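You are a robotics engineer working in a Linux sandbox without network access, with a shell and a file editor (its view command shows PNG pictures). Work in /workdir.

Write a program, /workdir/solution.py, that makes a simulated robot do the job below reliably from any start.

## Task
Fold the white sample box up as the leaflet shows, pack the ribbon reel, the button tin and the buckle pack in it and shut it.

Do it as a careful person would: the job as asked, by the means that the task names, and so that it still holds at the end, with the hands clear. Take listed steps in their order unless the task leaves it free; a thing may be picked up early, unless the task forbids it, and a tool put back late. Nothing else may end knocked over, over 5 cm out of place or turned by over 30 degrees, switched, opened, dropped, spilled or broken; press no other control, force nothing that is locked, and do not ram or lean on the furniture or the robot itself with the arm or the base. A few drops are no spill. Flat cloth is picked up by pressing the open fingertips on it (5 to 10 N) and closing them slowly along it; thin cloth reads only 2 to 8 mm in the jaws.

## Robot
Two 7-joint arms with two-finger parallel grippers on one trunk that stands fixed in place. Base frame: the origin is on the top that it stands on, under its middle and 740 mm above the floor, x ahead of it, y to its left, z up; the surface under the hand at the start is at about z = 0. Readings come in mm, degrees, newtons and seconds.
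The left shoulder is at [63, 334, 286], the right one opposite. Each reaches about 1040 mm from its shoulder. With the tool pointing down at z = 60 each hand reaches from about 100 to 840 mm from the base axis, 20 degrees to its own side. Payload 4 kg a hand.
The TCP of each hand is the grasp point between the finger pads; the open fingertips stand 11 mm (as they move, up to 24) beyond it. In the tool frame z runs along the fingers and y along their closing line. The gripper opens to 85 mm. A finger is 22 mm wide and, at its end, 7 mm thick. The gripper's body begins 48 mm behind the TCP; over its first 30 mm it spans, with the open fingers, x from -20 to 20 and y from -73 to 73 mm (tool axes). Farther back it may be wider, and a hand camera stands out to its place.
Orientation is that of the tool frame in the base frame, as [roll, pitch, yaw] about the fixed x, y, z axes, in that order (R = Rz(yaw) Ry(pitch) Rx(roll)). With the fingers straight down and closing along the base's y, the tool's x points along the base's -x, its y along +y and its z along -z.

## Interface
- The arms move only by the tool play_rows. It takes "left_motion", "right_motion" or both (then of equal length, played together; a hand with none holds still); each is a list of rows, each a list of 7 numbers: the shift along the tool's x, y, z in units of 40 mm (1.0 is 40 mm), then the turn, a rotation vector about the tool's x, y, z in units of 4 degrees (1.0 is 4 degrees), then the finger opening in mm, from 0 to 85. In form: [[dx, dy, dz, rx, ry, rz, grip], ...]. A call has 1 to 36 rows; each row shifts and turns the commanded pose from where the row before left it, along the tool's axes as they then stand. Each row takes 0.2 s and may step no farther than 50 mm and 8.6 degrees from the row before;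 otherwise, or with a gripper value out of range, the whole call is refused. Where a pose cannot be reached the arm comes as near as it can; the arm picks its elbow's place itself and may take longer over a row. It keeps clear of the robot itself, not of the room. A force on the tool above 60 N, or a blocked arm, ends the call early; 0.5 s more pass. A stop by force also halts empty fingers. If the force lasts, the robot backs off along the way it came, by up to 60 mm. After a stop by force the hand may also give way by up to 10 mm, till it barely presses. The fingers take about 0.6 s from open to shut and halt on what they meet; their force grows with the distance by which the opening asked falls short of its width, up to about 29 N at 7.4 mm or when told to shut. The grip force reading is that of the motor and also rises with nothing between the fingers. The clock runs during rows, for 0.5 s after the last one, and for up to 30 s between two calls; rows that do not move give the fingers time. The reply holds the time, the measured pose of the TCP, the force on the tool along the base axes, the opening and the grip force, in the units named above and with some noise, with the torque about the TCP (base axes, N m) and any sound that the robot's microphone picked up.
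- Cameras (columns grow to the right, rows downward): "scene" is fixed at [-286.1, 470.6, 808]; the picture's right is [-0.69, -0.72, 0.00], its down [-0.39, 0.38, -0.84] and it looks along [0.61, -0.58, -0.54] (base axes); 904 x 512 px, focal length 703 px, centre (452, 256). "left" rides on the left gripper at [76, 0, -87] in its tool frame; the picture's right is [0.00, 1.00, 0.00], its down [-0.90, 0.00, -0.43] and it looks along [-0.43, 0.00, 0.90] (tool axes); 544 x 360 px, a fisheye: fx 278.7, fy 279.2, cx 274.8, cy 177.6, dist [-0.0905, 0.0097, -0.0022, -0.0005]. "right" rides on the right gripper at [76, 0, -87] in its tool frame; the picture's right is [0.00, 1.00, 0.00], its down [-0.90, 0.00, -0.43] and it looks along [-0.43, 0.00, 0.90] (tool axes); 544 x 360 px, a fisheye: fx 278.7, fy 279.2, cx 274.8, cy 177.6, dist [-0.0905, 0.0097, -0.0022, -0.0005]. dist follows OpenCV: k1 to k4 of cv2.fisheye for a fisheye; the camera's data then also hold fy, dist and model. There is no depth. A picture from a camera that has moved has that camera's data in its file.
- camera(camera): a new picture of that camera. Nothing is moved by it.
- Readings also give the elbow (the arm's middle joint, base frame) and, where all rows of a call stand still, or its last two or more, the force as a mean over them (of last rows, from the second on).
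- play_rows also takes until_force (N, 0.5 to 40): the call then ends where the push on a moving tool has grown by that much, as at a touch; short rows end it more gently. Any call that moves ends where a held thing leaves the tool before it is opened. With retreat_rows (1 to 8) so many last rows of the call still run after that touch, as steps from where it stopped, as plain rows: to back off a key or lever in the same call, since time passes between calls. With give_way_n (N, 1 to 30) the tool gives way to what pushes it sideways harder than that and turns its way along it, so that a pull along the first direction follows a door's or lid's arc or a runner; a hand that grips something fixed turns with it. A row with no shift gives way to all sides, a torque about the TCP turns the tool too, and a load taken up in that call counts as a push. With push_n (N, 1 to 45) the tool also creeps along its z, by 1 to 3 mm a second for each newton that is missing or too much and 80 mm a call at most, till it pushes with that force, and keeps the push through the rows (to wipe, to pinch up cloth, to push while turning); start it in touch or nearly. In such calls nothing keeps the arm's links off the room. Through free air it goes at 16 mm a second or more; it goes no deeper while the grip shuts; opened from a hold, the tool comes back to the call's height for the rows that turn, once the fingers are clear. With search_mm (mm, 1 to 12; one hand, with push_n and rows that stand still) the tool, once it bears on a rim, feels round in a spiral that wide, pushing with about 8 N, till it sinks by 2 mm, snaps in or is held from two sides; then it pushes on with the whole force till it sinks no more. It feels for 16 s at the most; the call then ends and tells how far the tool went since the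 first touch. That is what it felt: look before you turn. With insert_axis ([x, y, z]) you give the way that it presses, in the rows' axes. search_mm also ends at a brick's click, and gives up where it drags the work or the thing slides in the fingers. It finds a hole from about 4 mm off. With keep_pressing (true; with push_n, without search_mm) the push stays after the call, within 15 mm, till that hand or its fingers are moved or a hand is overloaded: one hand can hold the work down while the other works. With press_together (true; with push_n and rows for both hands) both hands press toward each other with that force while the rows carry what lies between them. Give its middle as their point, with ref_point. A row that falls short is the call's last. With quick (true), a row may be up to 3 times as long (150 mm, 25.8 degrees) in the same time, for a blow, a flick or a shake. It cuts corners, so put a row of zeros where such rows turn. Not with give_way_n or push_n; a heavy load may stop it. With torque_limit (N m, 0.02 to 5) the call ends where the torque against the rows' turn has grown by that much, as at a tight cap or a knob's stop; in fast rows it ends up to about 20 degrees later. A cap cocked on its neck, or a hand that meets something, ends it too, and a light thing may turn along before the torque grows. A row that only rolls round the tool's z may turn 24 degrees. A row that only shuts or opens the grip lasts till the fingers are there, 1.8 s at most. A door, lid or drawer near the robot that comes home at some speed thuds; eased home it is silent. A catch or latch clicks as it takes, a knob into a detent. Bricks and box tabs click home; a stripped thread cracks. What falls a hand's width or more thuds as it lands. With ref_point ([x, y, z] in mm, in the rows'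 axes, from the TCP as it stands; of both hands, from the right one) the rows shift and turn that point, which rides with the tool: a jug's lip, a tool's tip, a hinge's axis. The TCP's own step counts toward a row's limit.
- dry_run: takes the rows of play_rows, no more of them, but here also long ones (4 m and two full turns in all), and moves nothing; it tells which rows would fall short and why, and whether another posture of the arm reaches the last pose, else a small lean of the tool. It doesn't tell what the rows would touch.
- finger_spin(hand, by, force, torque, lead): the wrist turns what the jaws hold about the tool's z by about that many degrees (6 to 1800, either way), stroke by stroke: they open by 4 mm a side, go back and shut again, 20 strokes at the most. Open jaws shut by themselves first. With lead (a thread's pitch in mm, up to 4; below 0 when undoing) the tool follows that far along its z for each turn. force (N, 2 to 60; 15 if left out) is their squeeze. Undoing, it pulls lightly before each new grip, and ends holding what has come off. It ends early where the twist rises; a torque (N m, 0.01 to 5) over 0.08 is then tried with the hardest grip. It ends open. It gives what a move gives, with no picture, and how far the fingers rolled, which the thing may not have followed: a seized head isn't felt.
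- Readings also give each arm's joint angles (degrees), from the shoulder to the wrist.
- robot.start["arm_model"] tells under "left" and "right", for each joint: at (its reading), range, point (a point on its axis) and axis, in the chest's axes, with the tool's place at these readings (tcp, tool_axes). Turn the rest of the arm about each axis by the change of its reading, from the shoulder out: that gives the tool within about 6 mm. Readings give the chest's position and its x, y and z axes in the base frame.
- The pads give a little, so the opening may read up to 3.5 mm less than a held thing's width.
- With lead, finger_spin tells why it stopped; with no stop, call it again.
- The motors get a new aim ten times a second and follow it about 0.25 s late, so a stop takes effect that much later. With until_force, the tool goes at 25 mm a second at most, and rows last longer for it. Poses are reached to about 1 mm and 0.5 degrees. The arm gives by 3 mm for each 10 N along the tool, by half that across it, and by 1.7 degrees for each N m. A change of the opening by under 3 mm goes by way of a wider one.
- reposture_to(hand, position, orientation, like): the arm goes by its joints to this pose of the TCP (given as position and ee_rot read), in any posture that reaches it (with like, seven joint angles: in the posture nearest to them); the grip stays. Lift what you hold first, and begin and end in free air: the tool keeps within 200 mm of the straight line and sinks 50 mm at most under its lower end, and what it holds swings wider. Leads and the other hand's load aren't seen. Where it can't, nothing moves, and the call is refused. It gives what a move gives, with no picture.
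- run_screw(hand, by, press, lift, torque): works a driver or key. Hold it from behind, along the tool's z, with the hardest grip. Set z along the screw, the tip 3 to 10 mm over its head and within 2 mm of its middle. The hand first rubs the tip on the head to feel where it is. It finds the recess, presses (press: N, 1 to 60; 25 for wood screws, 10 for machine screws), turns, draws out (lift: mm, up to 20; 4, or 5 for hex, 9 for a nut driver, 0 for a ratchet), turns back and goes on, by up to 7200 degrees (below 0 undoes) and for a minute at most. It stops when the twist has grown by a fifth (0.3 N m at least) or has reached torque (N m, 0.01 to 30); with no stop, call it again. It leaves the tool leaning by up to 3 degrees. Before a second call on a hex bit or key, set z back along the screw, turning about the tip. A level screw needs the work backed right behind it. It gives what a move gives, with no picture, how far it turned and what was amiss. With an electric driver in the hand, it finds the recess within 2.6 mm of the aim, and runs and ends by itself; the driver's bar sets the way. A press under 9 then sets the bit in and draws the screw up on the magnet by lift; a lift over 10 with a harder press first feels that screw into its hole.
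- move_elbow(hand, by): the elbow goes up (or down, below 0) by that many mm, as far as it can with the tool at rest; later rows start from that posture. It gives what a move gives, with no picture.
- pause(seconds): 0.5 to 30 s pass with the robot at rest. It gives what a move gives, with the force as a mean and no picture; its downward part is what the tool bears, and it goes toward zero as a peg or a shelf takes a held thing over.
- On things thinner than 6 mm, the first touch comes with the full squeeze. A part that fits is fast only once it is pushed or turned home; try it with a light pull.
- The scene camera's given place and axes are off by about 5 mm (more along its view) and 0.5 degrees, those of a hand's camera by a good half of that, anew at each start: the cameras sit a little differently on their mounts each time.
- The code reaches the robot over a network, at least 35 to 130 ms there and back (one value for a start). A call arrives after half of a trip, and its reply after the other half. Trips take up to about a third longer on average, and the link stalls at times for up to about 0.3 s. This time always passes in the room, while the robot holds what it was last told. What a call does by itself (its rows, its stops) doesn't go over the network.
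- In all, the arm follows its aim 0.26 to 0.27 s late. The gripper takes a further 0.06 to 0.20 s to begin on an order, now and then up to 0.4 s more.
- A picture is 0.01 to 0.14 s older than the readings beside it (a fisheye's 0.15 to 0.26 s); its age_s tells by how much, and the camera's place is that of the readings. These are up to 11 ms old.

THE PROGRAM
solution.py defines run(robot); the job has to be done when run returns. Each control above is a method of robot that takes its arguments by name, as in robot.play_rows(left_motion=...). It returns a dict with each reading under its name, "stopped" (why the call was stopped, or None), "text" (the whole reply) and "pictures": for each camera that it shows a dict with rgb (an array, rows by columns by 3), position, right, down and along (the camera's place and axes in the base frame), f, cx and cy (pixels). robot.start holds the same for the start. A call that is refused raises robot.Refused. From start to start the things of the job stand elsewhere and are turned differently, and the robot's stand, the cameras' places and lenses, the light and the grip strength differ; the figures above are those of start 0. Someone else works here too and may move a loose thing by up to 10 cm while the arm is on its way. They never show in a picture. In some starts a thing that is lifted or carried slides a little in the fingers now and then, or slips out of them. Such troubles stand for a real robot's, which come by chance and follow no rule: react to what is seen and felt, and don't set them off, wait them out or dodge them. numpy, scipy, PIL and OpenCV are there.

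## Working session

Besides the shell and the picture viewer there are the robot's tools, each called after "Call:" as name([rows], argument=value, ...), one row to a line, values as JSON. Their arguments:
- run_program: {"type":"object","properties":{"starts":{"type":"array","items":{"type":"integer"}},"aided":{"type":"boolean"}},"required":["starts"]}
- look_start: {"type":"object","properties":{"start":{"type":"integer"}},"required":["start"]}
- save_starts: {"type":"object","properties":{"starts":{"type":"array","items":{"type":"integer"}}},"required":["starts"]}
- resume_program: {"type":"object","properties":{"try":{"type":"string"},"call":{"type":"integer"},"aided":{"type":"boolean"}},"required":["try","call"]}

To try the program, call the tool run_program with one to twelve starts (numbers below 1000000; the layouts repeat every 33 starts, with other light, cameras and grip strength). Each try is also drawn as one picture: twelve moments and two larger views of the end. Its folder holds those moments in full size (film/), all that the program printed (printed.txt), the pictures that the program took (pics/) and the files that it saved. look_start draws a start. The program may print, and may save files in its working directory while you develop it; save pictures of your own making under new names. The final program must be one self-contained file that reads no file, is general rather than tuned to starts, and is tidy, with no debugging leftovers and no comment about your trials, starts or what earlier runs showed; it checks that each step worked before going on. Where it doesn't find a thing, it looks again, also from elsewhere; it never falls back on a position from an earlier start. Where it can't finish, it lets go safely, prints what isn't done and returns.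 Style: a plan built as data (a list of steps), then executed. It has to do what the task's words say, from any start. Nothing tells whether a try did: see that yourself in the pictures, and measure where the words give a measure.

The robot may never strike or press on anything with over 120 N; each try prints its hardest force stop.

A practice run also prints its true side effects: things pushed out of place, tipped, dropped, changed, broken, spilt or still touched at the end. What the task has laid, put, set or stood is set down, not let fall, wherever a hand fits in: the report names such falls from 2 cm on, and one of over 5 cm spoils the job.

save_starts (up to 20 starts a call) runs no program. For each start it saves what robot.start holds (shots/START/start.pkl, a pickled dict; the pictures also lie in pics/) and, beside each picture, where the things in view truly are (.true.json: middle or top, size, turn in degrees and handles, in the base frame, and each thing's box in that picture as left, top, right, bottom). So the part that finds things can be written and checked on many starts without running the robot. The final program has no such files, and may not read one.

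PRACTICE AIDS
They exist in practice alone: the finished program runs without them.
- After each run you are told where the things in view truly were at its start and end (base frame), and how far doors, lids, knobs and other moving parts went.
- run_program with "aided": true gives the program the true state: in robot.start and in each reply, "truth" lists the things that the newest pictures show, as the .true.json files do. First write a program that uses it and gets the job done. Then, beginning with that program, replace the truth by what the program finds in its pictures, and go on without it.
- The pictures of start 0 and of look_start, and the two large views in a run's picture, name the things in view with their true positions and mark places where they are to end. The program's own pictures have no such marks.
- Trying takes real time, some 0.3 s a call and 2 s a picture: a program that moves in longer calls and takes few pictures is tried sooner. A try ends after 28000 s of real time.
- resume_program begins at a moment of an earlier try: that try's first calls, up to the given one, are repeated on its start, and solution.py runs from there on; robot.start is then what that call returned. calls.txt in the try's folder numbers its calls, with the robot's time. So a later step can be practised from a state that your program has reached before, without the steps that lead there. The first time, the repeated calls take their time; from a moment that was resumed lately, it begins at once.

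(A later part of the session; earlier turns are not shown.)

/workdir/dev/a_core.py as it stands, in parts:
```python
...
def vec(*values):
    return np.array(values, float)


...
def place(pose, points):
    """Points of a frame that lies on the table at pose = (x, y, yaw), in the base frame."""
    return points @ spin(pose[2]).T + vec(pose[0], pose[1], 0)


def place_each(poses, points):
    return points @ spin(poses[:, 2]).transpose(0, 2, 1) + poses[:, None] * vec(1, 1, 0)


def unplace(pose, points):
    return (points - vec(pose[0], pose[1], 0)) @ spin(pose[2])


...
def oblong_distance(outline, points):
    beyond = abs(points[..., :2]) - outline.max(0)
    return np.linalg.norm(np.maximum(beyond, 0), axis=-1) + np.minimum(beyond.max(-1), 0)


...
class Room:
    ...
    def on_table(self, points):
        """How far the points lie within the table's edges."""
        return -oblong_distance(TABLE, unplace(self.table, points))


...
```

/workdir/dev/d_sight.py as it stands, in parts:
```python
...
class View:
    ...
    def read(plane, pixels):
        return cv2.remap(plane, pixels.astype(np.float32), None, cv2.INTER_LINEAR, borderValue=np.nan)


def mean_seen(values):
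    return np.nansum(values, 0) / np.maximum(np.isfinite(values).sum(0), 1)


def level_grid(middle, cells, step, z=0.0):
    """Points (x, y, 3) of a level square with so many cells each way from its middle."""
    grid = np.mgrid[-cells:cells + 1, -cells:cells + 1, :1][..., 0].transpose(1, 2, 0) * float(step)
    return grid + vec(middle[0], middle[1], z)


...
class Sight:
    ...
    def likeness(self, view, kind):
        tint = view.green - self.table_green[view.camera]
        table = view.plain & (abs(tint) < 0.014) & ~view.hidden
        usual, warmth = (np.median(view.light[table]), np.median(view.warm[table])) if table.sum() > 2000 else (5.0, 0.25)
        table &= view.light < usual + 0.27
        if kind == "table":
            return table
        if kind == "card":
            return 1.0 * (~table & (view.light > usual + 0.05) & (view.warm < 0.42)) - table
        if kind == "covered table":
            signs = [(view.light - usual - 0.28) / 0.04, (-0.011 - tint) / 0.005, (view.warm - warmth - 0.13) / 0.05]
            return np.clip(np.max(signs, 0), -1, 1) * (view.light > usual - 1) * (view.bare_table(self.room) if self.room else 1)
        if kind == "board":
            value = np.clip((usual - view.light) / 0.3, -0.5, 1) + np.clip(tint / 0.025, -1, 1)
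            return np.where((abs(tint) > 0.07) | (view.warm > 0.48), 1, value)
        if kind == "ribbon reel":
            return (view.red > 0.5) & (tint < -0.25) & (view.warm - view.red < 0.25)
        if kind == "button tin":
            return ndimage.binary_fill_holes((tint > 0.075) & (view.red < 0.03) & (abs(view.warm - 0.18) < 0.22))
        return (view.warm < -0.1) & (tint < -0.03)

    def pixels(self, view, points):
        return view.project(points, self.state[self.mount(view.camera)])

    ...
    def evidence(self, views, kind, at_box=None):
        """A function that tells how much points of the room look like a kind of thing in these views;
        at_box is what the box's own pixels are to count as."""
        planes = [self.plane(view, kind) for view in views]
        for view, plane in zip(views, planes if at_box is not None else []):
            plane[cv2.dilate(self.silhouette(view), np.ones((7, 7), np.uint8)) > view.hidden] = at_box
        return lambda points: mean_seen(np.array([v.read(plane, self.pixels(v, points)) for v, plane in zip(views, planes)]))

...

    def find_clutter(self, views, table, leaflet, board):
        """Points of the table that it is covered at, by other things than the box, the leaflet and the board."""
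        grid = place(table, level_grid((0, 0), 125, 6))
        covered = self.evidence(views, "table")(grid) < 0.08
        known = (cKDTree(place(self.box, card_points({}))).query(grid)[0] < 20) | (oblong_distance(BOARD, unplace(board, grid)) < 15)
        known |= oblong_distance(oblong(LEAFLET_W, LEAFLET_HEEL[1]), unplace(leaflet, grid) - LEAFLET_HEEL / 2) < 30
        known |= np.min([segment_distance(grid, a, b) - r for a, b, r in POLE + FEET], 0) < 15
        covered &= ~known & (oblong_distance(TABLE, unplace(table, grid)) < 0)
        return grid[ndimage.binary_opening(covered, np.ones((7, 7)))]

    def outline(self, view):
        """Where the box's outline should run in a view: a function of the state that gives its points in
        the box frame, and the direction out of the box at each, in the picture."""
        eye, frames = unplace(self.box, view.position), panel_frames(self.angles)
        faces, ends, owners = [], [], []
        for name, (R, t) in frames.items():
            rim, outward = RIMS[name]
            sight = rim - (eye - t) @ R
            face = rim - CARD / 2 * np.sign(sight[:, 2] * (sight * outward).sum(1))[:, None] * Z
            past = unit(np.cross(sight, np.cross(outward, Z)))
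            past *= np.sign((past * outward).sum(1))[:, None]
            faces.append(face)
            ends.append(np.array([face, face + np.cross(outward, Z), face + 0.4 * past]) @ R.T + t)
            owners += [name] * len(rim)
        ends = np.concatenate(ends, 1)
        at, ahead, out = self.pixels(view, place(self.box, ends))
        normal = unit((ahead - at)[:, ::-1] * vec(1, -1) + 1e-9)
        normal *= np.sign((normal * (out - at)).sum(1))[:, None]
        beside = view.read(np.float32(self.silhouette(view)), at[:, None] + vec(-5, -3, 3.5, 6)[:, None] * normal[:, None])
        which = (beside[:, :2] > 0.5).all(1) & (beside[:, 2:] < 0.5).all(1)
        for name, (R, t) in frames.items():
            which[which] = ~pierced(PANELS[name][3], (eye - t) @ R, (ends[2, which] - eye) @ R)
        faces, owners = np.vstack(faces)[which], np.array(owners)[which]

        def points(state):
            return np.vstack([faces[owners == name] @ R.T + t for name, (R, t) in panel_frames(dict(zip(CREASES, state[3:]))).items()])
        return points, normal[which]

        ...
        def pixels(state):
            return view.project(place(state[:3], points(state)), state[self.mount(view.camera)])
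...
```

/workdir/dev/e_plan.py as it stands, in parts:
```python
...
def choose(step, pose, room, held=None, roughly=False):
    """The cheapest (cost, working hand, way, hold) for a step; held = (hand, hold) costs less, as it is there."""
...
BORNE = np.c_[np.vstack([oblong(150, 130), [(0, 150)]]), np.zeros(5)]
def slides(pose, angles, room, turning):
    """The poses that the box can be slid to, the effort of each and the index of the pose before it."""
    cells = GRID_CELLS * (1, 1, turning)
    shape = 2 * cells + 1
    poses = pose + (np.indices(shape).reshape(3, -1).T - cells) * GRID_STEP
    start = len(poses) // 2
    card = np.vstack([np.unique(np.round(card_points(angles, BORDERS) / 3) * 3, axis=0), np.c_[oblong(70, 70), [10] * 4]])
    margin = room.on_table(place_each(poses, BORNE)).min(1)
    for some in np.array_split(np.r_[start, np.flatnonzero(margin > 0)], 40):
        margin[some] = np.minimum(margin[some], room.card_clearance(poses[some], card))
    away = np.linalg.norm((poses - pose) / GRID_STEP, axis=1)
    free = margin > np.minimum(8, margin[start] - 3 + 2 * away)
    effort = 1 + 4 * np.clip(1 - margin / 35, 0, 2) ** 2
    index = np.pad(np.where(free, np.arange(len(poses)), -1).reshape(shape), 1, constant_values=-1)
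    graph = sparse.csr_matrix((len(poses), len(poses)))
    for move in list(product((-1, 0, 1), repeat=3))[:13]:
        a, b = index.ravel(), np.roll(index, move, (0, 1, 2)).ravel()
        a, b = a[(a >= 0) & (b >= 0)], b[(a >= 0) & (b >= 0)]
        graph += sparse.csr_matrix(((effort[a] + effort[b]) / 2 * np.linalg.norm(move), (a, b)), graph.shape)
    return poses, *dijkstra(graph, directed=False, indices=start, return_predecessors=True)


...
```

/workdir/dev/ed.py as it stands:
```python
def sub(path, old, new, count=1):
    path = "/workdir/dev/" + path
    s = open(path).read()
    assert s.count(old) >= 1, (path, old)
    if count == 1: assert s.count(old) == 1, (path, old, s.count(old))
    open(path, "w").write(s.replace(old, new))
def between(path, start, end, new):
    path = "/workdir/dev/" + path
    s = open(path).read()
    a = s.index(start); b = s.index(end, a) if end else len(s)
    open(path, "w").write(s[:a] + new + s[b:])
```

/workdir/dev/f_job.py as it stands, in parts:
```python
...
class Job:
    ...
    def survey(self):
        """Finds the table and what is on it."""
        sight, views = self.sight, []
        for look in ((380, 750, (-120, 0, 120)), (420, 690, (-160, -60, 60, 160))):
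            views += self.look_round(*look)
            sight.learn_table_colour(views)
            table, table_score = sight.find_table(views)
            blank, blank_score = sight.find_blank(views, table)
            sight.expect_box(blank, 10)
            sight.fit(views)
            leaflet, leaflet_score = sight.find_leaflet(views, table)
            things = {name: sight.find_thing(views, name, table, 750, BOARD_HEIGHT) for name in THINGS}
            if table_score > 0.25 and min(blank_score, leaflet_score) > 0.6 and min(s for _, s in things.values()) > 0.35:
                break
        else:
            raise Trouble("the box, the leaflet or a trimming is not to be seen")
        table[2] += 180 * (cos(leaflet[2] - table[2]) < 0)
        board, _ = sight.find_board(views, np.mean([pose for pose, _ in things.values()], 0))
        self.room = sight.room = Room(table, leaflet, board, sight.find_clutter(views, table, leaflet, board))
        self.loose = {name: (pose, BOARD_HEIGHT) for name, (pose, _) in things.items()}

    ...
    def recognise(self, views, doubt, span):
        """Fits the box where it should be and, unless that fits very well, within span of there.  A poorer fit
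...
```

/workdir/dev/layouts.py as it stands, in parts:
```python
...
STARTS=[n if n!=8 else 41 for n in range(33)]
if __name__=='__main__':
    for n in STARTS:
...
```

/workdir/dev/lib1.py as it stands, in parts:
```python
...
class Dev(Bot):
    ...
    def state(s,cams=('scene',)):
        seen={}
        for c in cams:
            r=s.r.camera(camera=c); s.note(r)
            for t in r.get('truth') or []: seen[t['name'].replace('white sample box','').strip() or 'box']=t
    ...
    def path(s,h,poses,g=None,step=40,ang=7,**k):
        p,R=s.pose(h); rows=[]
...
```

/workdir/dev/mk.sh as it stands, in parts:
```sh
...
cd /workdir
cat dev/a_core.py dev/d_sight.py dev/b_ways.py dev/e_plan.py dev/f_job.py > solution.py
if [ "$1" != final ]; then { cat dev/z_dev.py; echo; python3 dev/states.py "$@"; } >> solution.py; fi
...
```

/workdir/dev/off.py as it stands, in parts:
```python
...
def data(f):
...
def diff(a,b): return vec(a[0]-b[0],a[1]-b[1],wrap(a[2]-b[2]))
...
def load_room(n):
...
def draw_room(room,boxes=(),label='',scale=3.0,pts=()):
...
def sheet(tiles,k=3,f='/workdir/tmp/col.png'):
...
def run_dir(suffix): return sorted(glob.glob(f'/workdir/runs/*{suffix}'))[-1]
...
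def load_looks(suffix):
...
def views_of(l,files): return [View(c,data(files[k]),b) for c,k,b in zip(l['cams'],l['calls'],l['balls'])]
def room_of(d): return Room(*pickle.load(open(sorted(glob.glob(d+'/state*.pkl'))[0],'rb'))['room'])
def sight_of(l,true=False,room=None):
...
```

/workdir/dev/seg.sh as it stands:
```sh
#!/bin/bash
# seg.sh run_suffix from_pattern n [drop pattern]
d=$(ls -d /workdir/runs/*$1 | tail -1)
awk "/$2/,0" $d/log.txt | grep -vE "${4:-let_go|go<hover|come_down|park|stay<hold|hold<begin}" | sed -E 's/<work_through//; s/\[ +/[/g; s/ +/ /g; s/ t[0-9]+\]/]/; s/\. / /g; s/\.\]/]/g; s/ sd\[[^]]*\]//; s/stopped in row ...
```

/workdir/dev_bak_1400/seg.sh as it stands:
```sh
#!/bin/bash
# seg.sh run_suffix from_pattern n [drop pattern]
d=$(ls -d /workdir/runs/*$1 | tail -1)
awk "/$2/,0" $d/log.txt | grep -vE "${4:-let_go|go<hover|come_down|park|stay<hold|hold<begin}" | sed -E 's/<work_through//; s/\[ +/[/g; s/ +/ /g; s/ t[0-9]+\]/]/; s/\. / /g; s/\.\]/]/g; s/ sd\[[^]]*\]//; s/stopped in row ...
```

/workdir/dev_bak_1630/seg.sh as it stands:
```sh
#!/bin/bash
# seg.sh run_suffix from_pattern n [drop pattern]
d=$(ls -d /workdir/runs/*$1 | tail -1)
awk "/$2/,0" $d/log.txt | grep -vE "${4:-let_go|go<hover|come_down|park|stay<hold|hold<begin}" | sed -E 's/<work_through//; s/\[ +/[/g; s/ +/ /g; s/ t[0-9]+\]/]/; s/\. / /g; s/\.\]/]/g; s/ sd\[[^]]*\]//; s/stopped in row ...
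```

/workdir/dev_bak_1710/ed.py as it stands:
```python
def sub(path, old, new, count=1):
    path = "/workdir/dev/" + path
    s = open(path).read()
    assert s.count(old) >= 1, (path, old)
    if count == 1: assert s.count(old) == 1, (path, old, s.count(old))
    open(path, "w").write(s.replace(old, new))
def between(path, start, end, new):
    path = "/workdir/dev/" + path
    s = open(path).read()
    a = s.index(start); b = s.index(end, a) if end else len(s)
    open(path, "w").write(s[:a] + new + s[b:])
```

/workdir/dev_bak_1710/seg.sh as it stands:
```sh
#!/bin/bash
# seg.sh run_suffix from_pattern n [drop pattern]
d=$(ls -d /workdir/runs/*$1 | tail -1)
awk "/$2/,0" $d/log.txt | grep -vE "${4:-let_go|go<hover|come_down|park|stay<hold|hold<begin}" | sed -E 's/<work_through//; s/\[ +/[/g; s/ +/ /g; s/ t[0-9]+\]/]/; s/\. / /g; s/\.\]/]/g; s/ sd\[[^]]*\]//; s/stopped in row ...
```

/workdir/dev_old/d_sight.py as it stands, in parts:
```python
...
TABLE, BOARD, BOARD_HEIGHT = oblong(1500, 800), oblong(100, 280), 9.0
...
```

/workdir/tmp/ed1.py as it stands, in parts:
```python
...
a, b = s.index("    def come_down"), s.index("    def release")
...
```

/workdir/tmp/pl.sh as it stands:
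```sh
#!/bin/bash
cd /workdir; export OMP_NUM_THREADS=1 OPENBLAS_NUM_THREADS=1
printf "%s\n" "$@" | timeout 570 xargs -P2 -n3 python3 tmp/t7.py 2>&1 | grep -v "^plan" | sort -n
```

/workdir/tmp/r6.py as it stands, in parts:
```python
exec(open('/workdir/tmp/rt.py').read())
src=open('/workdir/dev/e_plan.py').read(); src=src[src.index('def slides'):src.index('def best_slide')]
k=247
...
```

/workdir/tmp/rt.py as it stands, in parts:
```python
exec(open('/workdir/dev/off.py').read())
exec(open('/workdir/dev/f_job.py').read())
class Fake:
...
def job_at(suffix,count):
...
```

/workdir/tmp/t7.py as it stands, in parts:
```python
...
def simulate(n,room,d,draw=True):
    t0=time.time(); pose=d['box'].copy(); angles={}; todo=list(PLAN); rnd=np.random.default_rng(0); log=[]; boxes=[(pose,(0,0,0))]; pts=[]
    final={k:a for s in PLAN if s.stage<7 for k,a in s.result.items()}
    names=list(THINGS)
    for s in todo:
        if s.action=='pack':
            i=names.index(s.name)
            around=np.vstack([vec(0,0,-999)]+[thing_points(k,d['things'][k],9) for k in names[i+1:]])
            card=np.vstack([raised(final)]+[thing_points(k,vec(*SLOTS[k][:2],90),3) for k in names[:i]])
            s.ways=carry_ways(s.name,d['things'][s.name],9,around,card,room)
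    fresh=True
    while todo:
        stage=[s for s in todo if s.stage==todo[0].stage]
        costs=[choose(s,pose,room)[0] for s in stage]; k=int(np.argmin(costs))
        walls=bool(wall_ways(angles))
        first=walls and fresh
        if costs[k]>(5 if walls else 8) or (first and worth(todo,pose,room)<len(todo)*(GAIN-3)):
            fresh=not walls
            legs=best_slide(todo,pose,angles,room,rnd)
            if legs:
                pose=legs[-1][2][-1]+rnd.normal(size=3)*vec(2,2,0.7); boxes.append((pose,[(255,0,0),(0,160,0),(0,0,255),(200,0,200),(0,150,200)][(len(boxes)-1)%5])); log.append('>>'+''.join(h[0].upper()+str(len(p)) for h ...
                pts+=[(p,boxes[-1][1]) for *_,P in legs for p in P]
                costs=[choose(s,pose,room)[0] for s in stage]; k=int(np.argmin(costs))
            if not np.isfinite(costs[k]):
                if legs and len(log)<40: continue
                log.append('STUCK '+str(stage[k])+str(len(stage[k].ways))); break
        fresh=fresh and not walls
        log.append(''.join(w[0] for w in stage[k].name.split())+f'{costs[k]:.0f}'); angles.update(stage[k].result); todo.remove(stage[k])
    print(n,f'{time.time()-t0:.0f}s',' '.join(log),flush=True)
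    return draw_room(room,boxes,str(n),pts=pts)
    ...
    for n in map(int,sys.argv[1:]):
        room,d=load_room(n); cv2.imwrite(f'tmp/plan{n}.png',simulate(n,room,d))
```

View /workdir/runs/079_start51/film.png

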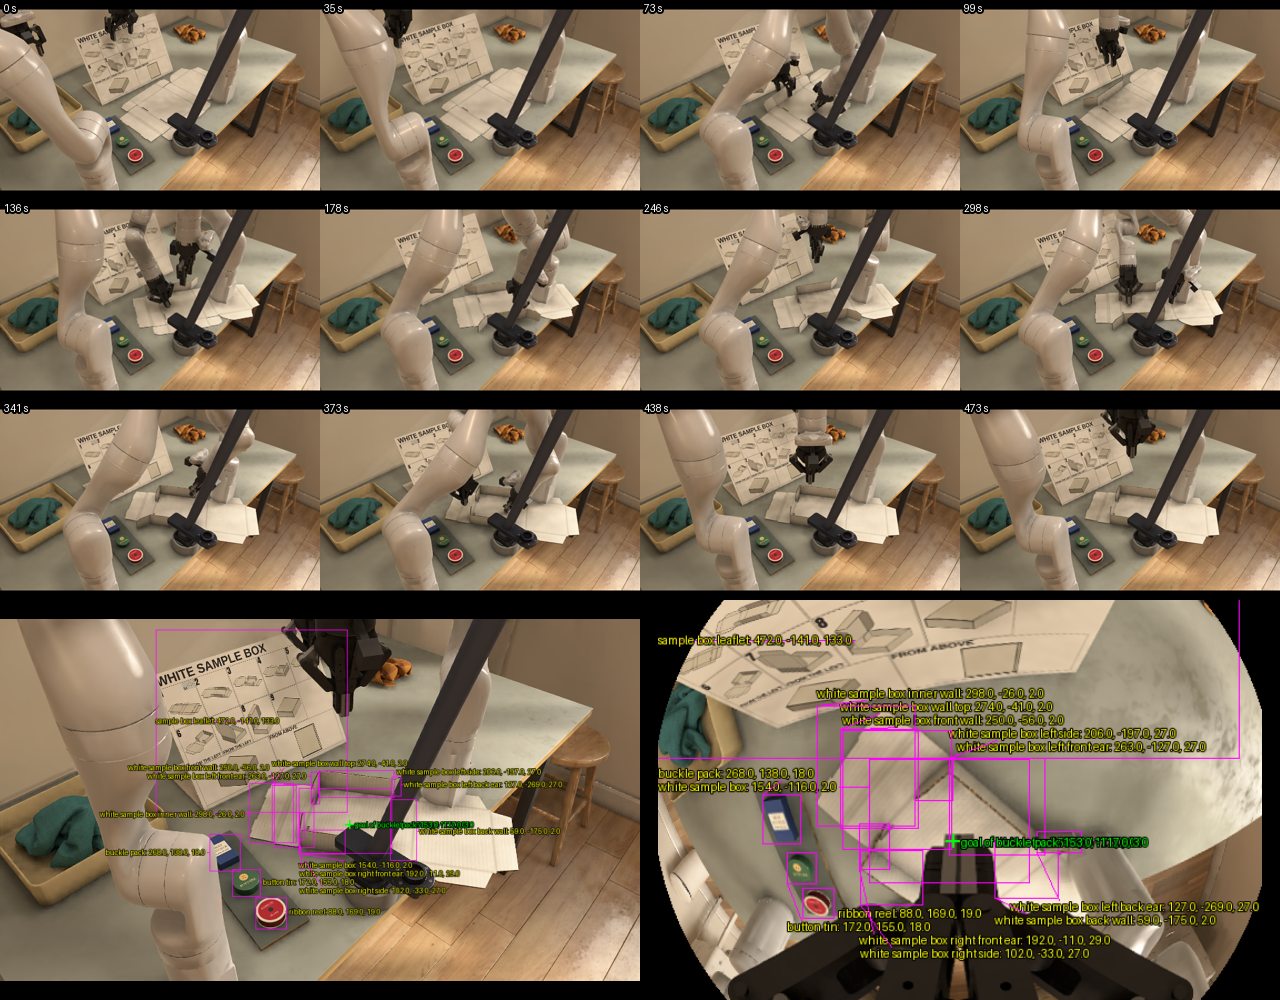

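```bash
cd /workdir; cat > tmp/c1.py <<'EOF'
exec(open('/workdir/dev/off.py').read())
def load(suffix):
    d,looks,files=load_looks(suffix); l=[x for x in looks if len(x['cams'])>5][-1]
    args=pickle.load(open(sorted(glob.glob(d+'/state*.pkl'))[0],'rb'))['room']
    views=views_of(l,files); rgbs=[data(files[k])['rgb'] for k in l['calls']]
    s=sight_of(l); return s,views,rgbs,args
def mosaic(s,views,rgbs,table,scale=3):
    nx,ny=int(780/scale),int(420/scale)
    G=place(table,np.mgrid[-nx:nx,-ny:ny,:1][...,0].transpose(1,2,0)*scale).transpose(1,0,2)[::-1].copy()
    ims=[]
    for v,rgb in zip(views,rgbs):
        f=rgb[...,::-1].astype(np.float32); f[v.hidden]=np.nan
        ims.append(cv2.remap(f,s.pixels(v,G).astype(np.float32),None,cv2.INTER_LINEAR,borderValue=(np.nan,)*3))
    ims=np.array(ims); im=np.ascontiguousarray(mean_seen(ims).astype(np.uint8))
    return im,G,np.isfinite(ims[...,0]).sum(0)
def outline(im,G,clutter,col):
    m=(cKDTree(clutter).query(G)[0]<5).astype(np.uint8)
    cv2.drawContours(im,cv2.findContours(m,cv2.RETR_LIST,cv2.CHAIN_APPROX_NONE)[0],-1,col,1)
if __name__=='__main__':
  tiles=[]
  for r in sys.argv[1:]:
    s,views,rgbs,(table,leaflet,board,clutter)=load(r)
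    im,G,n=mosaic(s,views,rgbs,table); outline(im,G,clutter,(0,0,255)); cv2.putText(im,r,(5,270),0,0.5,(0,255,255),1); tiles.append(im)
  sheet(tiles,2)
EOF
python3 tmp/c1.py 079_start{37,40,44,47,51,54,64,88}
```

```text
(no output)
```

View /workdir/tmp/col.png

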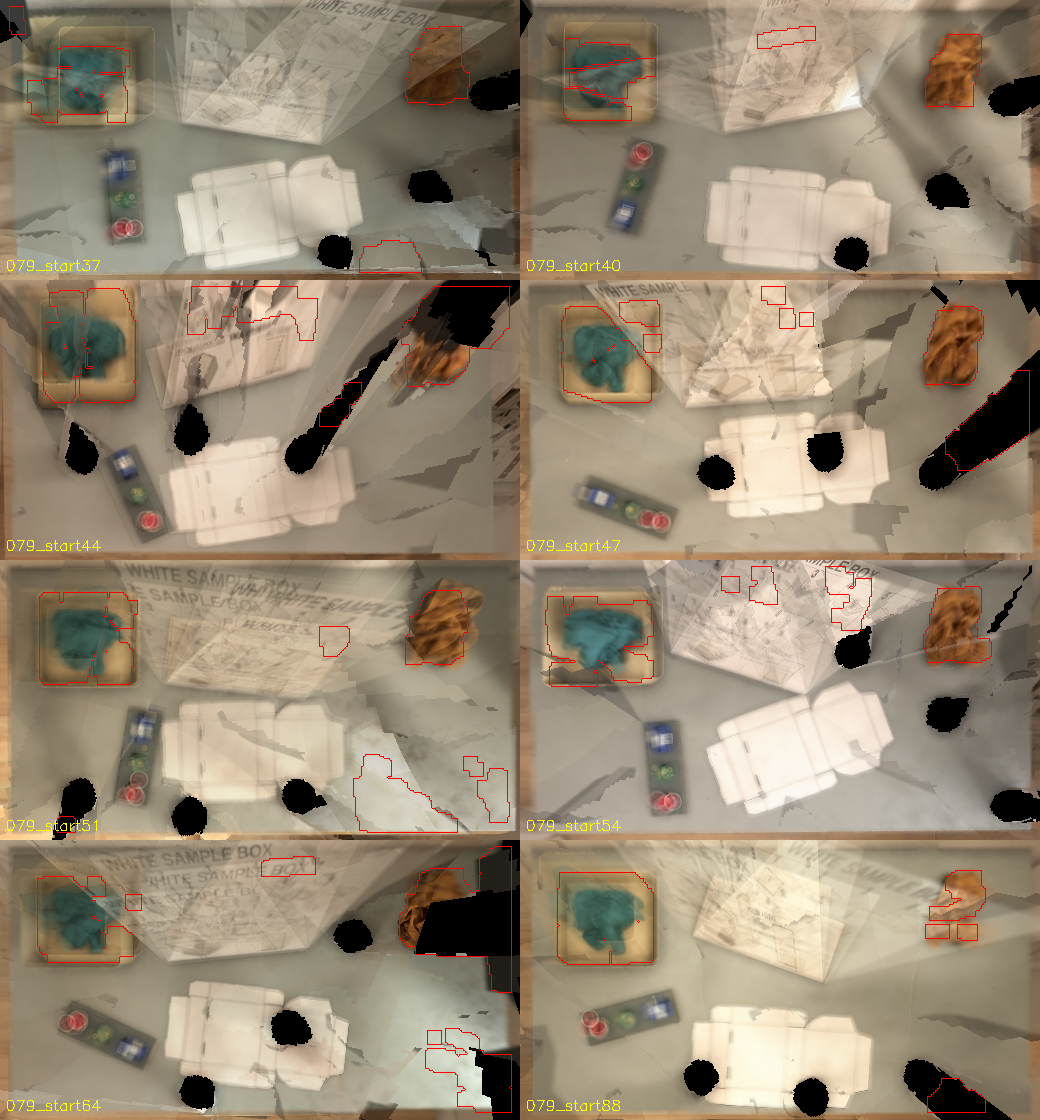

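```bash
cd /workdir; python3 - <<'EOF'
import sys; sys.path.insert(0,'/workdir/dev')
from ed import *
between('d_sight.py','        """Points of the table that it is covered at','    def outline(self, view):','''        """Points of the table where something coloured lies, other than on the board, and unseen ones next to them."""
        grid = place(table, level_grid((0, 0), 125, 6))
        bare, coloured, seen = (self.evidence(views, kind)(grid) for kind in ("table", "coloured", "anything"))
        elsewhere = (oblong_distance(BOARD, unplace(board, grid)) > 25) & (oblong_distance(TABLE, unplace(table, grid)) < 0)
        covered = ndimage.binary_opening((coloured > bare + 0.1) & elsewhere, np.ones((7, 7)))
        return grid[ndimage.binary_dilation(covered, iterations=15, mask=(seen == 0) & elsewhere)]

''')
sub('d_sight.py','def find_clutter(self, views, table, leaflet, board):','def find_clutter(self, views, table, board):')
sub('f_job.py','sight.find_clutter(views, table, leaflet, board)','sight.find_clutter(views, table, board)')
sub('d_sight.py','''        if kind == "card":
''','''        if kind == "anything":
            return np.ones_like(tint)
        if kind == "coloured":
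            return (abs(tint) > 0.07) | (abs(view.warm - warmth) > 0.25)
        if kind == "card":
''')
EOF
cat > tmp/c2.py <<'EOF'
__name__='x'
exec(open('/workdir/tmp/c1.py').read())
tiles=[]
for r in sys.argv[1:]:
    s,views,rgbs,(table,leaflet,board,clutter)=load(r)
    im,G,n=mosaic(s,views,rgbs,table); outline(im,G,s.find_clutter(views,table,board),(0,0,255)); cv2.putText(im,r,(5,270),0,0.5,(0,255,255),1); tiles.append(im)
sheet(tiles,3)
EOF
ls -d runs/06[5-9]* runs/070*; python3 tmp/c2.py 079_start{37,40,44,47,51,54,64,88} 070_start{33,36,49,55}
```

```text
runs/065_start36
runs/066_start50
runs/067_start50
runs/068_start33
runs/068_start34
runs/068_start36
runs/068_start38
runs/068_start47
runs/068_start49
runs/068_start50
runs/068_start55
runs/069_start33
runs/069_start36
runs/069_start47
runs/069_start49
runs/070_start33
runs/070_start36
runs/070_start49
runs/070_start55
```

View /workdir/tmp/col.png

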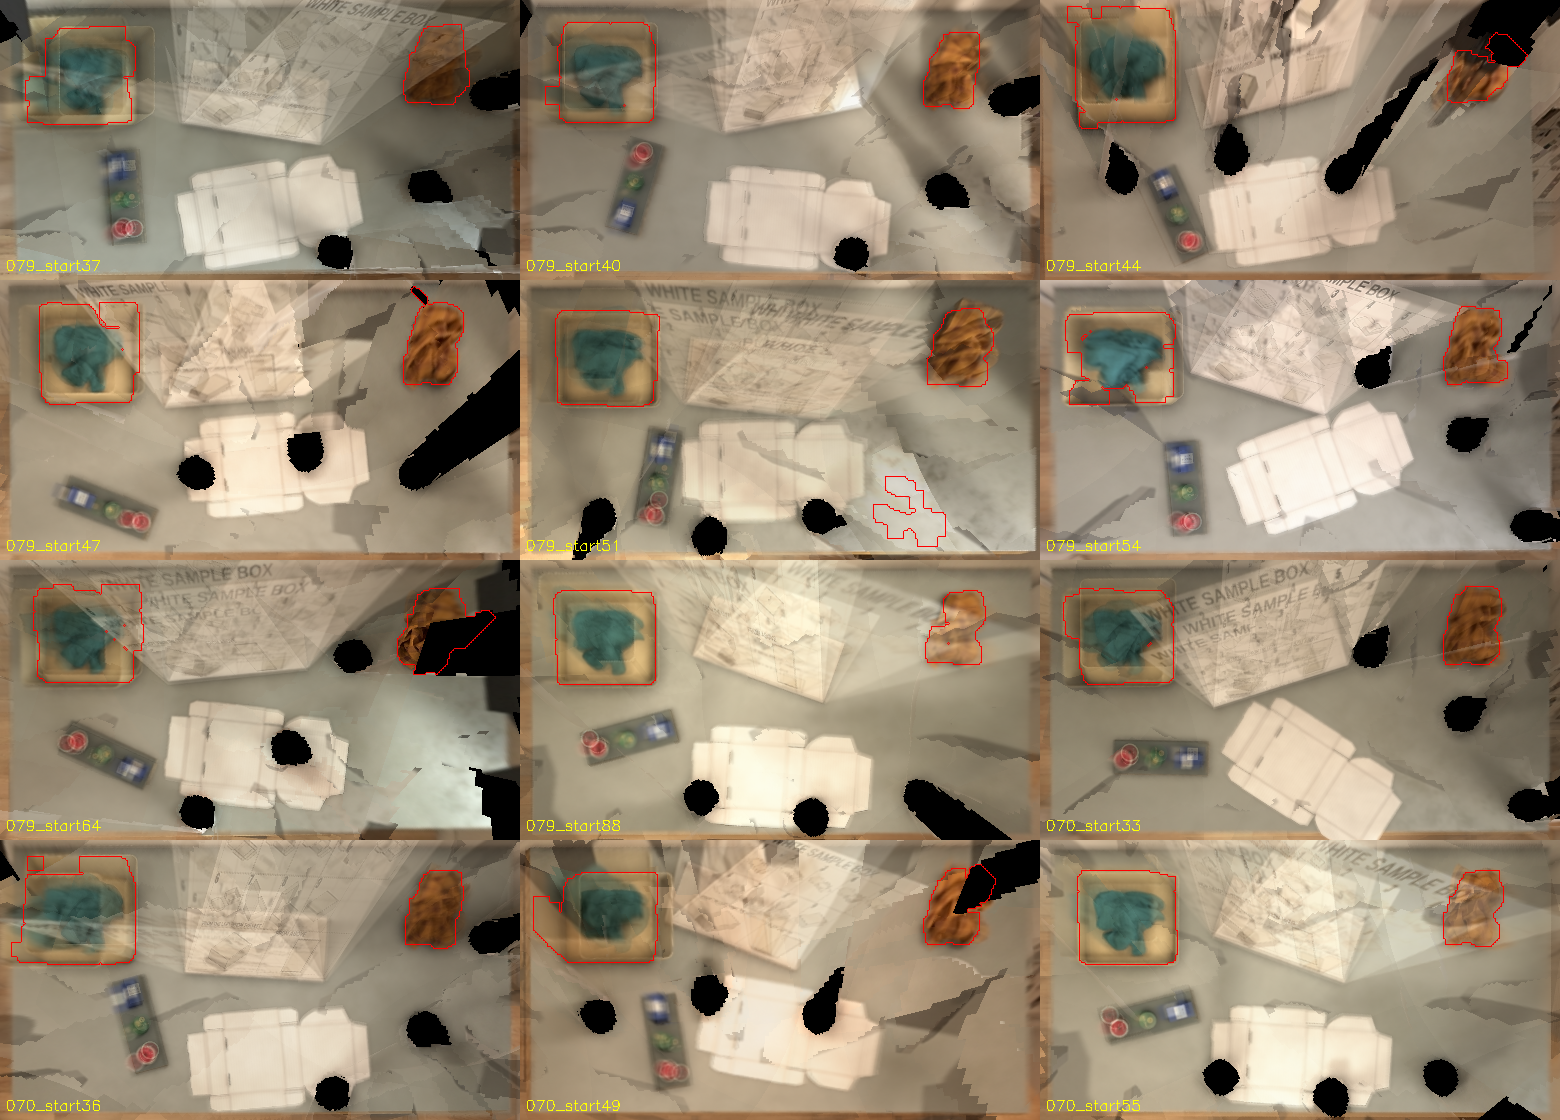

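```bash
cd /workdir; python3 - <<'EOF'
import sys; sys.path.insert(0,'/workdir/dev')
from ed import *
sub('d_sight.py','(abs(view.warm - warmth) > 0.25)','(view.warm > warmth + 0.25)')
EOF
cat > tmp/c3.py <<'EOF'
__name__='x'
exec(open('/workdir/tmp/c1.py').read())
for r in sys.argv[1:]:
    s,views,rgbs,(table,leaflet,board,clutter)=load(r)
    c=s.find_clutter(views,table,board); q=unplace(table,c)[:,:2]
    m=np.zeros((260,140),bool); m[tuple((np.round(q/6).astype(int)+[130,70]).T)]=1; lab,n=ndimage.label(m)
    print(r,[((a.start-130)*6,(a.stop-130)*6,(b.start-70)*6,(b.stop-70)*6) for a,b in ndimage.find_objects(lab)])
    n=int(r.split('start')[1])%33
    st=pickle.load(open(sorted(glob.glob(run_dir(r)+'/state*.pkl'))[0],'rb'))
    pickle.dump(dict(table=table,leaflet=leaflet,board=board,clutter=c,box=st['sight']['state'][:3],things={k:v[0] for k,v in st['loose'].items()}),open(f'/workdir/tmp/room{100+n}.pkl','wb'))
EOF
python3 tmp/c3.py 079_start{37,40,44,47,51,54,64,88} 070_start{33,36,49,55}; tmp/pl.sh 118 114 131 122 107 111
```

```text
079_start37 [(-702, -372, 48, 342), (432, 630, 108, 348)]
079_start40 [(-702, -372, 54, 354), (432, 600, 96, 324)]
079_start44 [(-696, -372, 36, 402), (444, 684, 114, 324)]
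079_start47 [(-660, -360, 48, 354), (432, 612, 108, 402)]
079_start51 [(-672, -360, 42, 330), (444, 642, 102, 336)]
079_start54 [(-702, -372, 48, 324), (432, 624, 108, 342)]
079_start64 [(-678, -348, 54, 348), (414, 708, 78, 336)]
079_start88 [(-678, -372, 48, 330), (438, 618, 108, 330)]
070_start33 [(-708, -378, 48, 336), (432, 606, 108, 342)]
070_start36 [(-744, -372, 48, 372), (-696, -648, 330, 372), (438, 612, 96, 330)]
070_start49 [(-738, -366, 54, 324), (432, 648, 108, 348)]
070_start55 [(-666, -366, 48, 330), (432, 612, 102, 330)]
107 23s ls2 >>L28 rs1 rbe1 lfe1 rfe3 >>R6 lbe2 f1 f1 lw2 rw2 f2 b1 rr0 bt0 bp0 l2
111 18s rs4 >>R5 ls2 rbe1 rfe1 lfe2 >>L35 lbe1 f1 f4 f2 rw4 lw4 >>L57 b1 rr0 bt0 bp2 l2
114 34s rs5 >>L7 ls4 rbe1 >>R38 rfe2 lfe2 >>R16 lbe7 f3 f3 >>L10 f2 lw3 >>L35 rw1 >>L5 b6 rr3 >>L9 bt5 bp3 STUCK shut: lid30
118 10s ls5 >>L18R23R7 rs2 lfe1 rfe2 >>R35 rbe1 lbe1 >>R12 f2 f2 f2 lw2 rw3 b2 rr3 bt2 bp0 l3
122 24s ls7 >>R27 rs2 rfe1 lbe1 >>L18 rbe1 lfe3 f2 f2 lw3 >>L28 f1 rw2 b2 rr0 bt0 bp2 l3
131 25s >>R2 rs2 >>R3R4L18 ls2 rbe1 rfe1 lbe4 >>R27 lfe2 f2 f2 f2 >>R28L3 rw2 lw3 b2 rr2 bt5 bp2 l6
```

```bash
cd /workdir; cat > tmp/r7.py <<'EOF'
__name__='x'
exec(open('/workdir/tmp/t7.py').read())
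room,d=load_room(114)
calls=[]
plain=best_slide
def best_slide(steps,pose,angles,room,rnd):
    calls.append((list(steps),pose.copy(),dict(angles))); return plain(steps,pose,angles,room,rnd)
im=simulate(114,room,d)
steps,pose,angles=calls[-1]; print([c[1] for c in calls])
poses,effort,before=slides(pose,angles,room,True)
w=np.flatnonzero(np.isfinite(effort)); print(len(w),poses[w].min(0),poses[w].max(0))
some=np.random.default_rng(0).choice(w,min(1500,len(w)),replace=False)
v=np.array([choose(steps[0],poses[n],room,roughly=True)[0] for n in some]); print((v<10).sum(),np.isfinite(v).sum(),*[f'{poses[some[i]]} {v[i]:.1f} e{effort[some[i]]:.0f}' for i in np.argsort(v)[:8]])
sheet([im,draw_room(room,[(pose,(0,0,255))],'',3,[(p,(0,0,0)) for p in np.unique(poses[w][:,:2],axis=0)]+[(p,(0,160,0)) for p in poses[some[v<10]]])],2)
EOF
python3 tmp/r7.py | tail -4
```

```text
114 39s rs5 >>L7 ls4 rbe1 >>R38 rfe2 lfe2 >>R16 lbe7 f3 f3 >>L10 f2 lw3 >>L35 rw1 >>L5 b6 rr3 >>L9 bt5 bp3 STUCK shut: lid30
[array([  40.2, -162.6,    5. ]), array([ 162.6, -145.1,  -20.4]), array([180.8, 216.3, -20.6]), array([181.5,  95.5,  24.5]), array([140.3, 113.7,  69.2]), array([180.3, 456.1, 204.7]), array([181.7, 438.2, 225.9]), array([201.5, 399.6, 196.1])]
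458 [-118.5  399.6  186.1] [201.5 519.6 341.1]
0 0 [-78.5 459.6 281.1] inf e48 [-78.5 499.6 266.1] inf e46 [-38.5 479.6 286.1] inf e44 [-58.5 479.6 281.1] inf e44 [  1.5 499.6 286.1] inf e42 [  1.5 499.6 261.1] inf e41 [ 81.5 519.6 271.1] inf e37 [-38.5 459.6 296.1] inf e48
```

View /workdir/tmp/col.png

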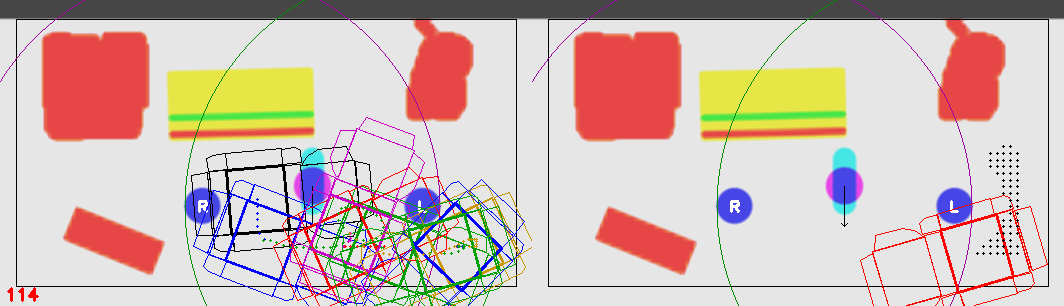

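```bash
cd /workdir; python3 - <<'EOF'
import sys; sys.path.insert(0,'/workdir/dev')
from ed import *
sub('e_plan.py','''    """The poses that the box can be slid to, the effort of each and the index of the pose before it."""''','''    """The poses that the box can be slid to, the effort of each and the index of the pose before it.
    On the way it may overhang the table's edge by more than where it is left."""''')
sub('e_plan.py','''    margin = room.on_table(place_each(poses, BORNE)).min(1)
''','''    support = room.on_table(place_each(poses, BORNE)).min(1)
    margin = support + 35
''')
sub('e_plan.py','np.clip(1 - margin / 35, 0, 2) ** 2','np.clip(1 - np.minimum(margin, support) / 35, 0, 2) ** 2')
sub('e_plan.py','''    return poses, *dijkstra(graph, directed=False, indices=start, return_predecessors=True)
''','''    total, before = dijkstra(graph, directed=False, indices=start, return_predecessors=True)
    return poses, np.where((support > 8) | (away == 0), total, np.inf), before
''')
EOF
sed -i 's/rnd=np.random.default_rng(0); log/rnd=np.random.default_rng(n\/\/1000); log/; s/room,d=load_room(n); cv2/room,d=load_room(n%1000); cv2/' tmp/t7.py; tmp/pl.sh 114 1114 2114 3114 4114 5114 1131 2131 1122 2122 1118 1111 1116 1100 1103 1121 1104 2111
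```

```text
114 35s rs5 >>L7 ls2 rbe1 >>L22 rfe2 lfe2 >>R16 lbe9 f3 f2 >>R14 f2 lw3 >>L43R6 rw3 b3 rr3 bt0 bp0 >>R5 l2
1100 55s rs1 >>R30 ls2 lbe1 lfe1 rbe1 rfe2 f1 f1 f1 rw1 lw1 b1 rr2 bt2 bp0 l2
1103 12s ls2 >>L3 rs1 rfe1 lbe1 lfe2 >>L34 rbe3 f1 f1 f1 lw1 rw2 b1 rr2 bt1 bp2 l2
1104 14s ls2 >>L4 rs1 rfe1 lfe2 lbe2 >>L36 rbe2 f1 f1 f1 lw1 rw2 b1 rr2 bt1 bp2 l3
1111 20s rs4 >>R5 ls3 rfe1 rbe1 lfe2 >>L36 lbe1 f1 f4 f2 rw3 lw4 >>L62 b1 rr0 bt0 bp0 l2
1114 38s rs5 >>L7 ls2 rbe1 >>L19 rfe2 lfe3 >>R17 lbe8 f2 f4 >>L15 f1 lw3 >>R37R8 rw1 b2 rr2 bt0 bp0 >>R22 l2
1116 20s rs7 >>R9 ls2 lfe1 rbe1 rfe2 >>L40 lbe1 f1 f4 f2 lw4 rw4 >>L61 b1 rr0 bt0 bp0 l2
1118 13s ls5 >>L18R25R4 rs2 lfe1 rfe2 >>R35 lbe1 rbe4 f3 >>R6R4 f2 f2 lw2 rw4 b2 rr3 bt2 bp0 l3
1121 64s ls1 >>R36 rs2 lbe1 rbe1 lfe1 rfe1 f1 f1 f1 rw1 lw1 b1 rr2 bt0 bp0 l2
1122 30s ls7 >>R27 rs2 rfe1 lbe2 >>L17 rbe2 lfe4 f1 f1 lw4 >>R10 rw2 f2 b2 rr0 bt1 bp2 l4
1131 29s >>R2 rs2 >>R3R4L18 ls1 rbe1 rfe1 lfe2 >>L4 lbe2 f2 f3 >>R12R2L5 lw2 rw3 f4 b2 rr2 bt0 bp4 >>R4 l2
2111 18s rs4 >>R5 ls3 rfe1 rbe1 lfe2 >>L37 lbe1 f1 f4 f2 lw4 rw4 >>L62 b1 rr0 bt0 bp0 l2
2114 39s rs5 >>L14 >>L5 ls3 rfe1 rbe5 >>R6 lfe2 >>L22R16 lbe3 f4 f4 >>R25 f2 lw5 >>L43R3 rw2 b2 rr2 bt0 bp0 >>R5 l2
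2122 27s ls7 >>R30 rs1 rbe1 rfe3 lfe4 >>L24 lbe1 f2 f2 f1 >>L11 rw2 lw2 b2 rr0 bt2 bp3 l4
2131 25s >>R2 rs2 >>R3R4L18 ls1 rbe1 rfe1 lfe3 lbe5 f4 f4 >>R11R2L5 lw2 f3 rw4 b3 rr2 bt0 bp4 >>L5 l2
3114 42s rs5 >>L15 >>L14 ls2 rbe1 >>L19 rfe2 lfe2 >>R15 lbe7 f4 f4 >>L14 f2 lw3 >>L17L24 rw3 b2 rr2 bt0 bp0 >>L17 l2
4114 43s rs5 >>L7 ls2 rbe1 >>L20 rfe2 lfe3 >>R22 lbe5 >>L21 f3 f2 f2 >>R4 lw4 >>L19R6 rw2 b3 rr2 bt0 bp0 >>R4 >>R2 l2
5114 39s rs5 >>L9 ls3 rbe1 rfe5 >>R27L16 lbe1 lfe3 >>R29R13 f2 f2 f2 >>L14 lw2 >>R30R8 rw2 b2 rr2 bt0 bp0 >>R9 l3
```

```bash
cd /workdir; D='let_go|go<hover|come_down|stay<hold|hold<begin|reach<|<reach|raise_el|park|release'; W=190 dev/seg.sh 079_start40 "== shut" 45 "$D"; echo; W=170 dev/seg.sh 079_start54 "== shut" 40 "$D|search|likeliest"
```

```text
== shut: lid at call 477, box [355.6 293.7 -38.2]
 [479] travel<go R[54.7 -111.4 176.6] F[0.7 -0.4 0.3] g0 | 
 likeliest {} true {'back': 17, 'lid': -2}
 fit@482 share 0.82 n445 moved[-0.8 0.3 -0.1] ERR[-1.3 1 -0.3] 
 [488] travel<go L[-46.3 334.1 237.4] F[-0.1 0.4 0.6] g0 E19/85 H20 | 
 likeliest {} true {'back': 18, 'lid': -2}
 fit@491 share 0.83 n342 moved[0.1 -0.7 0.2] ERR[-1.2 -0.7 -0.2] 
 [493] move<begin L[-44.1 333.7 147.2] F[-0.3 0.8 0.6] g0 E23/85 H19 | 
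 [494] move<shut L[-46.1 114.5 52.9] F[-0.8 2.8 -0.6] g0 E7/83 H19 | lbe=89 back=85 lid=0 rbe=89
 [495] move<shut L[-45.4 73.5 104.7] F[-6.5 13.3 5.8] g0 E12/82 H20 | lbe=95 back=91 lid=36 rbe=96 box[350 292 -35]
 [496] move<shut R[44.5 -140.8 81.1] F[-0.6 0.1 0.7] g0 | lbe=89 back=80 lid=20 flap=51 rbe=89 box[339 259 -28]
 [497] move<shut L[-44.8 61.1 92 ] F[-0.4 1.5 0.9] g0 | lid=22
 [498] move<shut R[43.1 -86.9 85.3] F[-0.4 -0.7 -0.5] g0 | 
 [499] shut L[-44.9 57.5 90.1] F[0.5 0 0.6] g0 | box[337 253 -27]
 [500] shut L[-45.5 57.1 86.9] F[0.3 -0.2 -0.9] g0 | 
 [501] shut L[-44.4 56.8 81.9] F[-0.1 1.7 1.1] g0 | 
 [502] move<shut R[41.8 -141.3 93 ] F[0.4 0.4 0 ] g0 | 
 [503] shut L[-46.2 55.6 79.2] F[0.1 0.6 0.3] g0 | box[336 250 -26]
 [504] shut L[-44.5 55.3 75.4] F[0.5 0.7 0.6] g0 | 
 [505] pause<shut L[-44.6 55.6 75.3] F[0.1 0.3 0.2] g0 R[41.7 -140.8 93 ] F[0 -0.1 -0 ] g0 | 
 [506] shut L[-44.8 56.7 117 ] F[-0.2 0.6 0.1] g0 | back=78
 [507] move<shut L[-42.5 -28.6 113.4] F[-0 0.5 -0.6] g0 | back=80 box[314 186 -11]
 [508] touch<shut L[-44.8 -30.3 72.8] F[-1 0.3 -0.3] g0 touch | box[314 180 -10]
 [509] shut L[-45.3 -29.9 123 ] F[-0.6 0.4 1.9] g0 | back=77
 favours 0.80
 likeliest {'back': 88, 'lid': 72} true {'back': 35, 'lid': 12}
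 fit@516 share 0.04 n248 moved[-0.8 0.3 0 ] ERR[41.1 113.6 -28.2] back:88/35 lid:72/12 flap:90/52 lw:90/97 rw:90/98
 search moved [7.1 8.9 2.4]
 likeliest {} true {'back': 35, 'lid': 12}
 fit@516 share 0.07 n273 moved[0.7 1.1 0.2] ERR[49.7 123.3 -25.6] back:90/35 lid:90/12 flap:90/52 lw:90/97 rw:90/98
 search moved [6 13.2 5.4]
 likeliest {} true {'back': 35, 'lid': 12}
 fit@516 share 0.09 n307 moved[0.7 2.6 -0.2] ERR[48.6 129.2 -23 ] back:90/35 lid:90/12 flap:90/52 lw:90/97 rw:90/98

== shut: lid at call 467, box [402.8 -131.8 219.7]
 [469] travel<go L[-40.8 -110.8 209.3] F[-0.8 -0.5 0.4] g0 | 
 [470] travel<go L[55.3 -109.2 177.2] F[-0.1 0.3 0.6] g0 | 
 fit@473 share 0.84 n491 moved[-0.4 -0.6 0 ] ERR[-1.6 -1.3 -0.3] back:8/16 lid:15/5
 [480] travel<go R[-43.5 333.9 235.8] F[0.2 -0.1 -0.4] g0 E72/4 H20 | 
 fit@483 share 0.78 n313 moved[0.7 0.6 -0.1] ERR[-0.9 -0.8 -0.4] back:8/16 lid:15/5
 [485] move<begin R[-45.1 333.4 150.5] F[-0.6 -0.9 0.1] g0 E75/1 H20 | 
 [486] move<shut R[-46.2 114 52.3] F[1.3 3.2 -1.6] g0 E74/39 H20 | rbe=89 lbe=89 back=86 lid=7
 [487] move<shut R[-44.7 66.8 99.3] F[0.2 1.5 2.9] g0 E72/9 H20 | back=90 lid=55
 [488] move<shut L[42.7 -142 84.2] F[0.5 0.5 0.3] g0 | lid=57
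 [489] move<shut R[-43.9 60.8 92.6] F[-0.8 0.9 1.9] g0 | lid=66
 [490] move<shut L[41.5 -87.3 83.5] F[0.3 -2.3 0.3] g0 | lid=64 flap=98
 [491] shut R[-45.7 59.8 93.1] F[1.7 4.8 11.3] g0 | 
 [492] shut R[-45.8 56.8 85 ] F[-0.7 4.2 9.2] g0 | lid=76 flap=107
 [493] shut R[-45.5 56.4 84.3] F[-2.1 4.2 11.3] g0 | 
 [494] move<shut L[43.3 -137.2 94.4] F[-0.3 -0.3 -0.6] g0 | lid=82 flap=96
 [495] shut R[-44.8 54.4 78.6] F[-1.8 0.5 7.9] g0 | lid=91 flap=90
 [496] shut R[-44.9 55.4 78.1] F[1.4 -1.6 15.5] g0 | lid=93 flap=87
 [497] pause<shut L[43.5 -138 94.4] F[0.1 0 -0 ] g0 R[-45.3 56.6 77.7] F[0.8 -0.4 14.2] g0 | back=88 flap=86
 [498] shut R[-41.7 56.7 109.9] F[0.3 -0.7 -0.2] g0 | 
 [499] move<shut R[-46.6 -29.8 116 ] F[0.6 -0.1 -0.4] g0 | 
 [500] touch<shut R[-47.7 -28.3 75.1] F[0.6 0.1 1 ] g0 touch | 
 [501] shut R[-47.9 -27 127.5] F[-0.2 0.5 0.9] g0 | 
 favours 0.90
 fit@507 share 0.78 n325 moved[-0.8 1.5 1.5] ERR[0.3 -1.3 0.1] 
```

```bash
cd /workdir; grep -h -B1 "fit@" runs/079_start{37,44,54,88}/log.txt | grep -A1 "likeliest.*true {'back': \(8\|9\)" | cut -c1-150; cat > tmp/s1.py <<'EOF'
exec(open('/workdir/tmp/rt.py').read())
d,looks,files=load_looks('079_start40'); l=[x for x in looks if x['count']==516][0]
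job,todo=job_at('079_start40',477); job.states=todo[0].states
views=views_of(l,files); b=l['T']['box']; true=vec(*b['centre'][:2],b['yaw']); base=dict(job.angles); print(base)
st,sp=job.sight.state.copy(),job.sight.spread.copy()
for guess in ((17,0),(35,12),(50,50),(60,30),(90,90)):
  for span in (120,300):
    job.sight.state,job.sight.spread=st.copy(),sp.copy(); job.angles=base|dict(back=guess[0],lid=guess[1]); t=time.time()
    ok=job.recognise(views,8,span); print(guess,span,ok,diff(job.box,true),job.angles['back'],job.angles['lid'],round(time.time()-t,1))
EOF
python3 tmp/s1.py
```

```text
  likeliest {} true {'back': 90, 'lid': 93}
  fit@548 share 0.73 n319 moved[-2.7 -0.9 -1.6] sd[0.7 0.6 0.4]
--
  likeliest {'back': 88, 'lid': 96} true {'back': 90, 'lid': 92}
  fit@598 share 0.75 n339 moved[-1.  -2.1 -1.2] sd[0.5 0.9 0.3] ERR[-0.7 -2.9  0.1] lw:90/96 rw:90/98
--
  likeliest {} true {'back': 88, 'lid': 94}
  fit@507 share 0.78 n325 moved[-0.8  1.5  1.5] sd[0.7 0.7 0.3] ERR[ 0.3 -1.3  0.1] 
--
  likeliest {} true {'back': 88, 'lid': 94}
  fit@652 share 0.37 n200 moved[ 0.9 -2.8 -0.6] sd[0.9 0.8 0.6]
--
  likeliest {} true {'back': 88, 'lid': 94}
  fit@652 share 0.50 n202 moved[-0.2 -3.2  0.1] sd[0.7 0.5 0.4]
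--
  likeliest {} true {'back': 88, 'lid': 94}
  fit@652 share 0.50 n202 moved[ 0.5 -2.8 -0.2] sd[0.7 0.5 0.4]
{'left side': 90, 'left front ear': 90, 'left back ear': 84, 'right side': 90, 'right front ear': 90, 'right back ear': 84, 'front': 90, 'top': 90, 'inner': 90, 'left wing': 96, 'flap': 63, 'right wing': 96, 'back': 16, 'lid': 0}
(17, 0) 120 True [-0.7  4.6 -0. ] 32 16 2.4
(17, 0) 300 False [ 42.6 113.7 -28.2] 17 0 2.3
(35, 12) 120 True [-0.8  4.1  0. ] 35 12 2.2
(35, 12) 300 True [-0.6  0.3  0.2] 35 12 2.3
(50, 50) 120 False [ 42.6 113.7 -28.2] 50 50 2.2
(50, 50) 300 True [0.4 4.6 0.3] 40 8 2.1
(60, 30) 120 False [ 42.6 113.7 -28.2] 60 30 2.1
(60, 30) 300 False [ 42.6 113.7 -28.2] 60 30 2.1
(90, 90) 120 False [ 42.6 113.7 -28.2] 90 90 2.1
(90, 90) 300 True [0.3 4.6 0.2] 48 0 2.1
```

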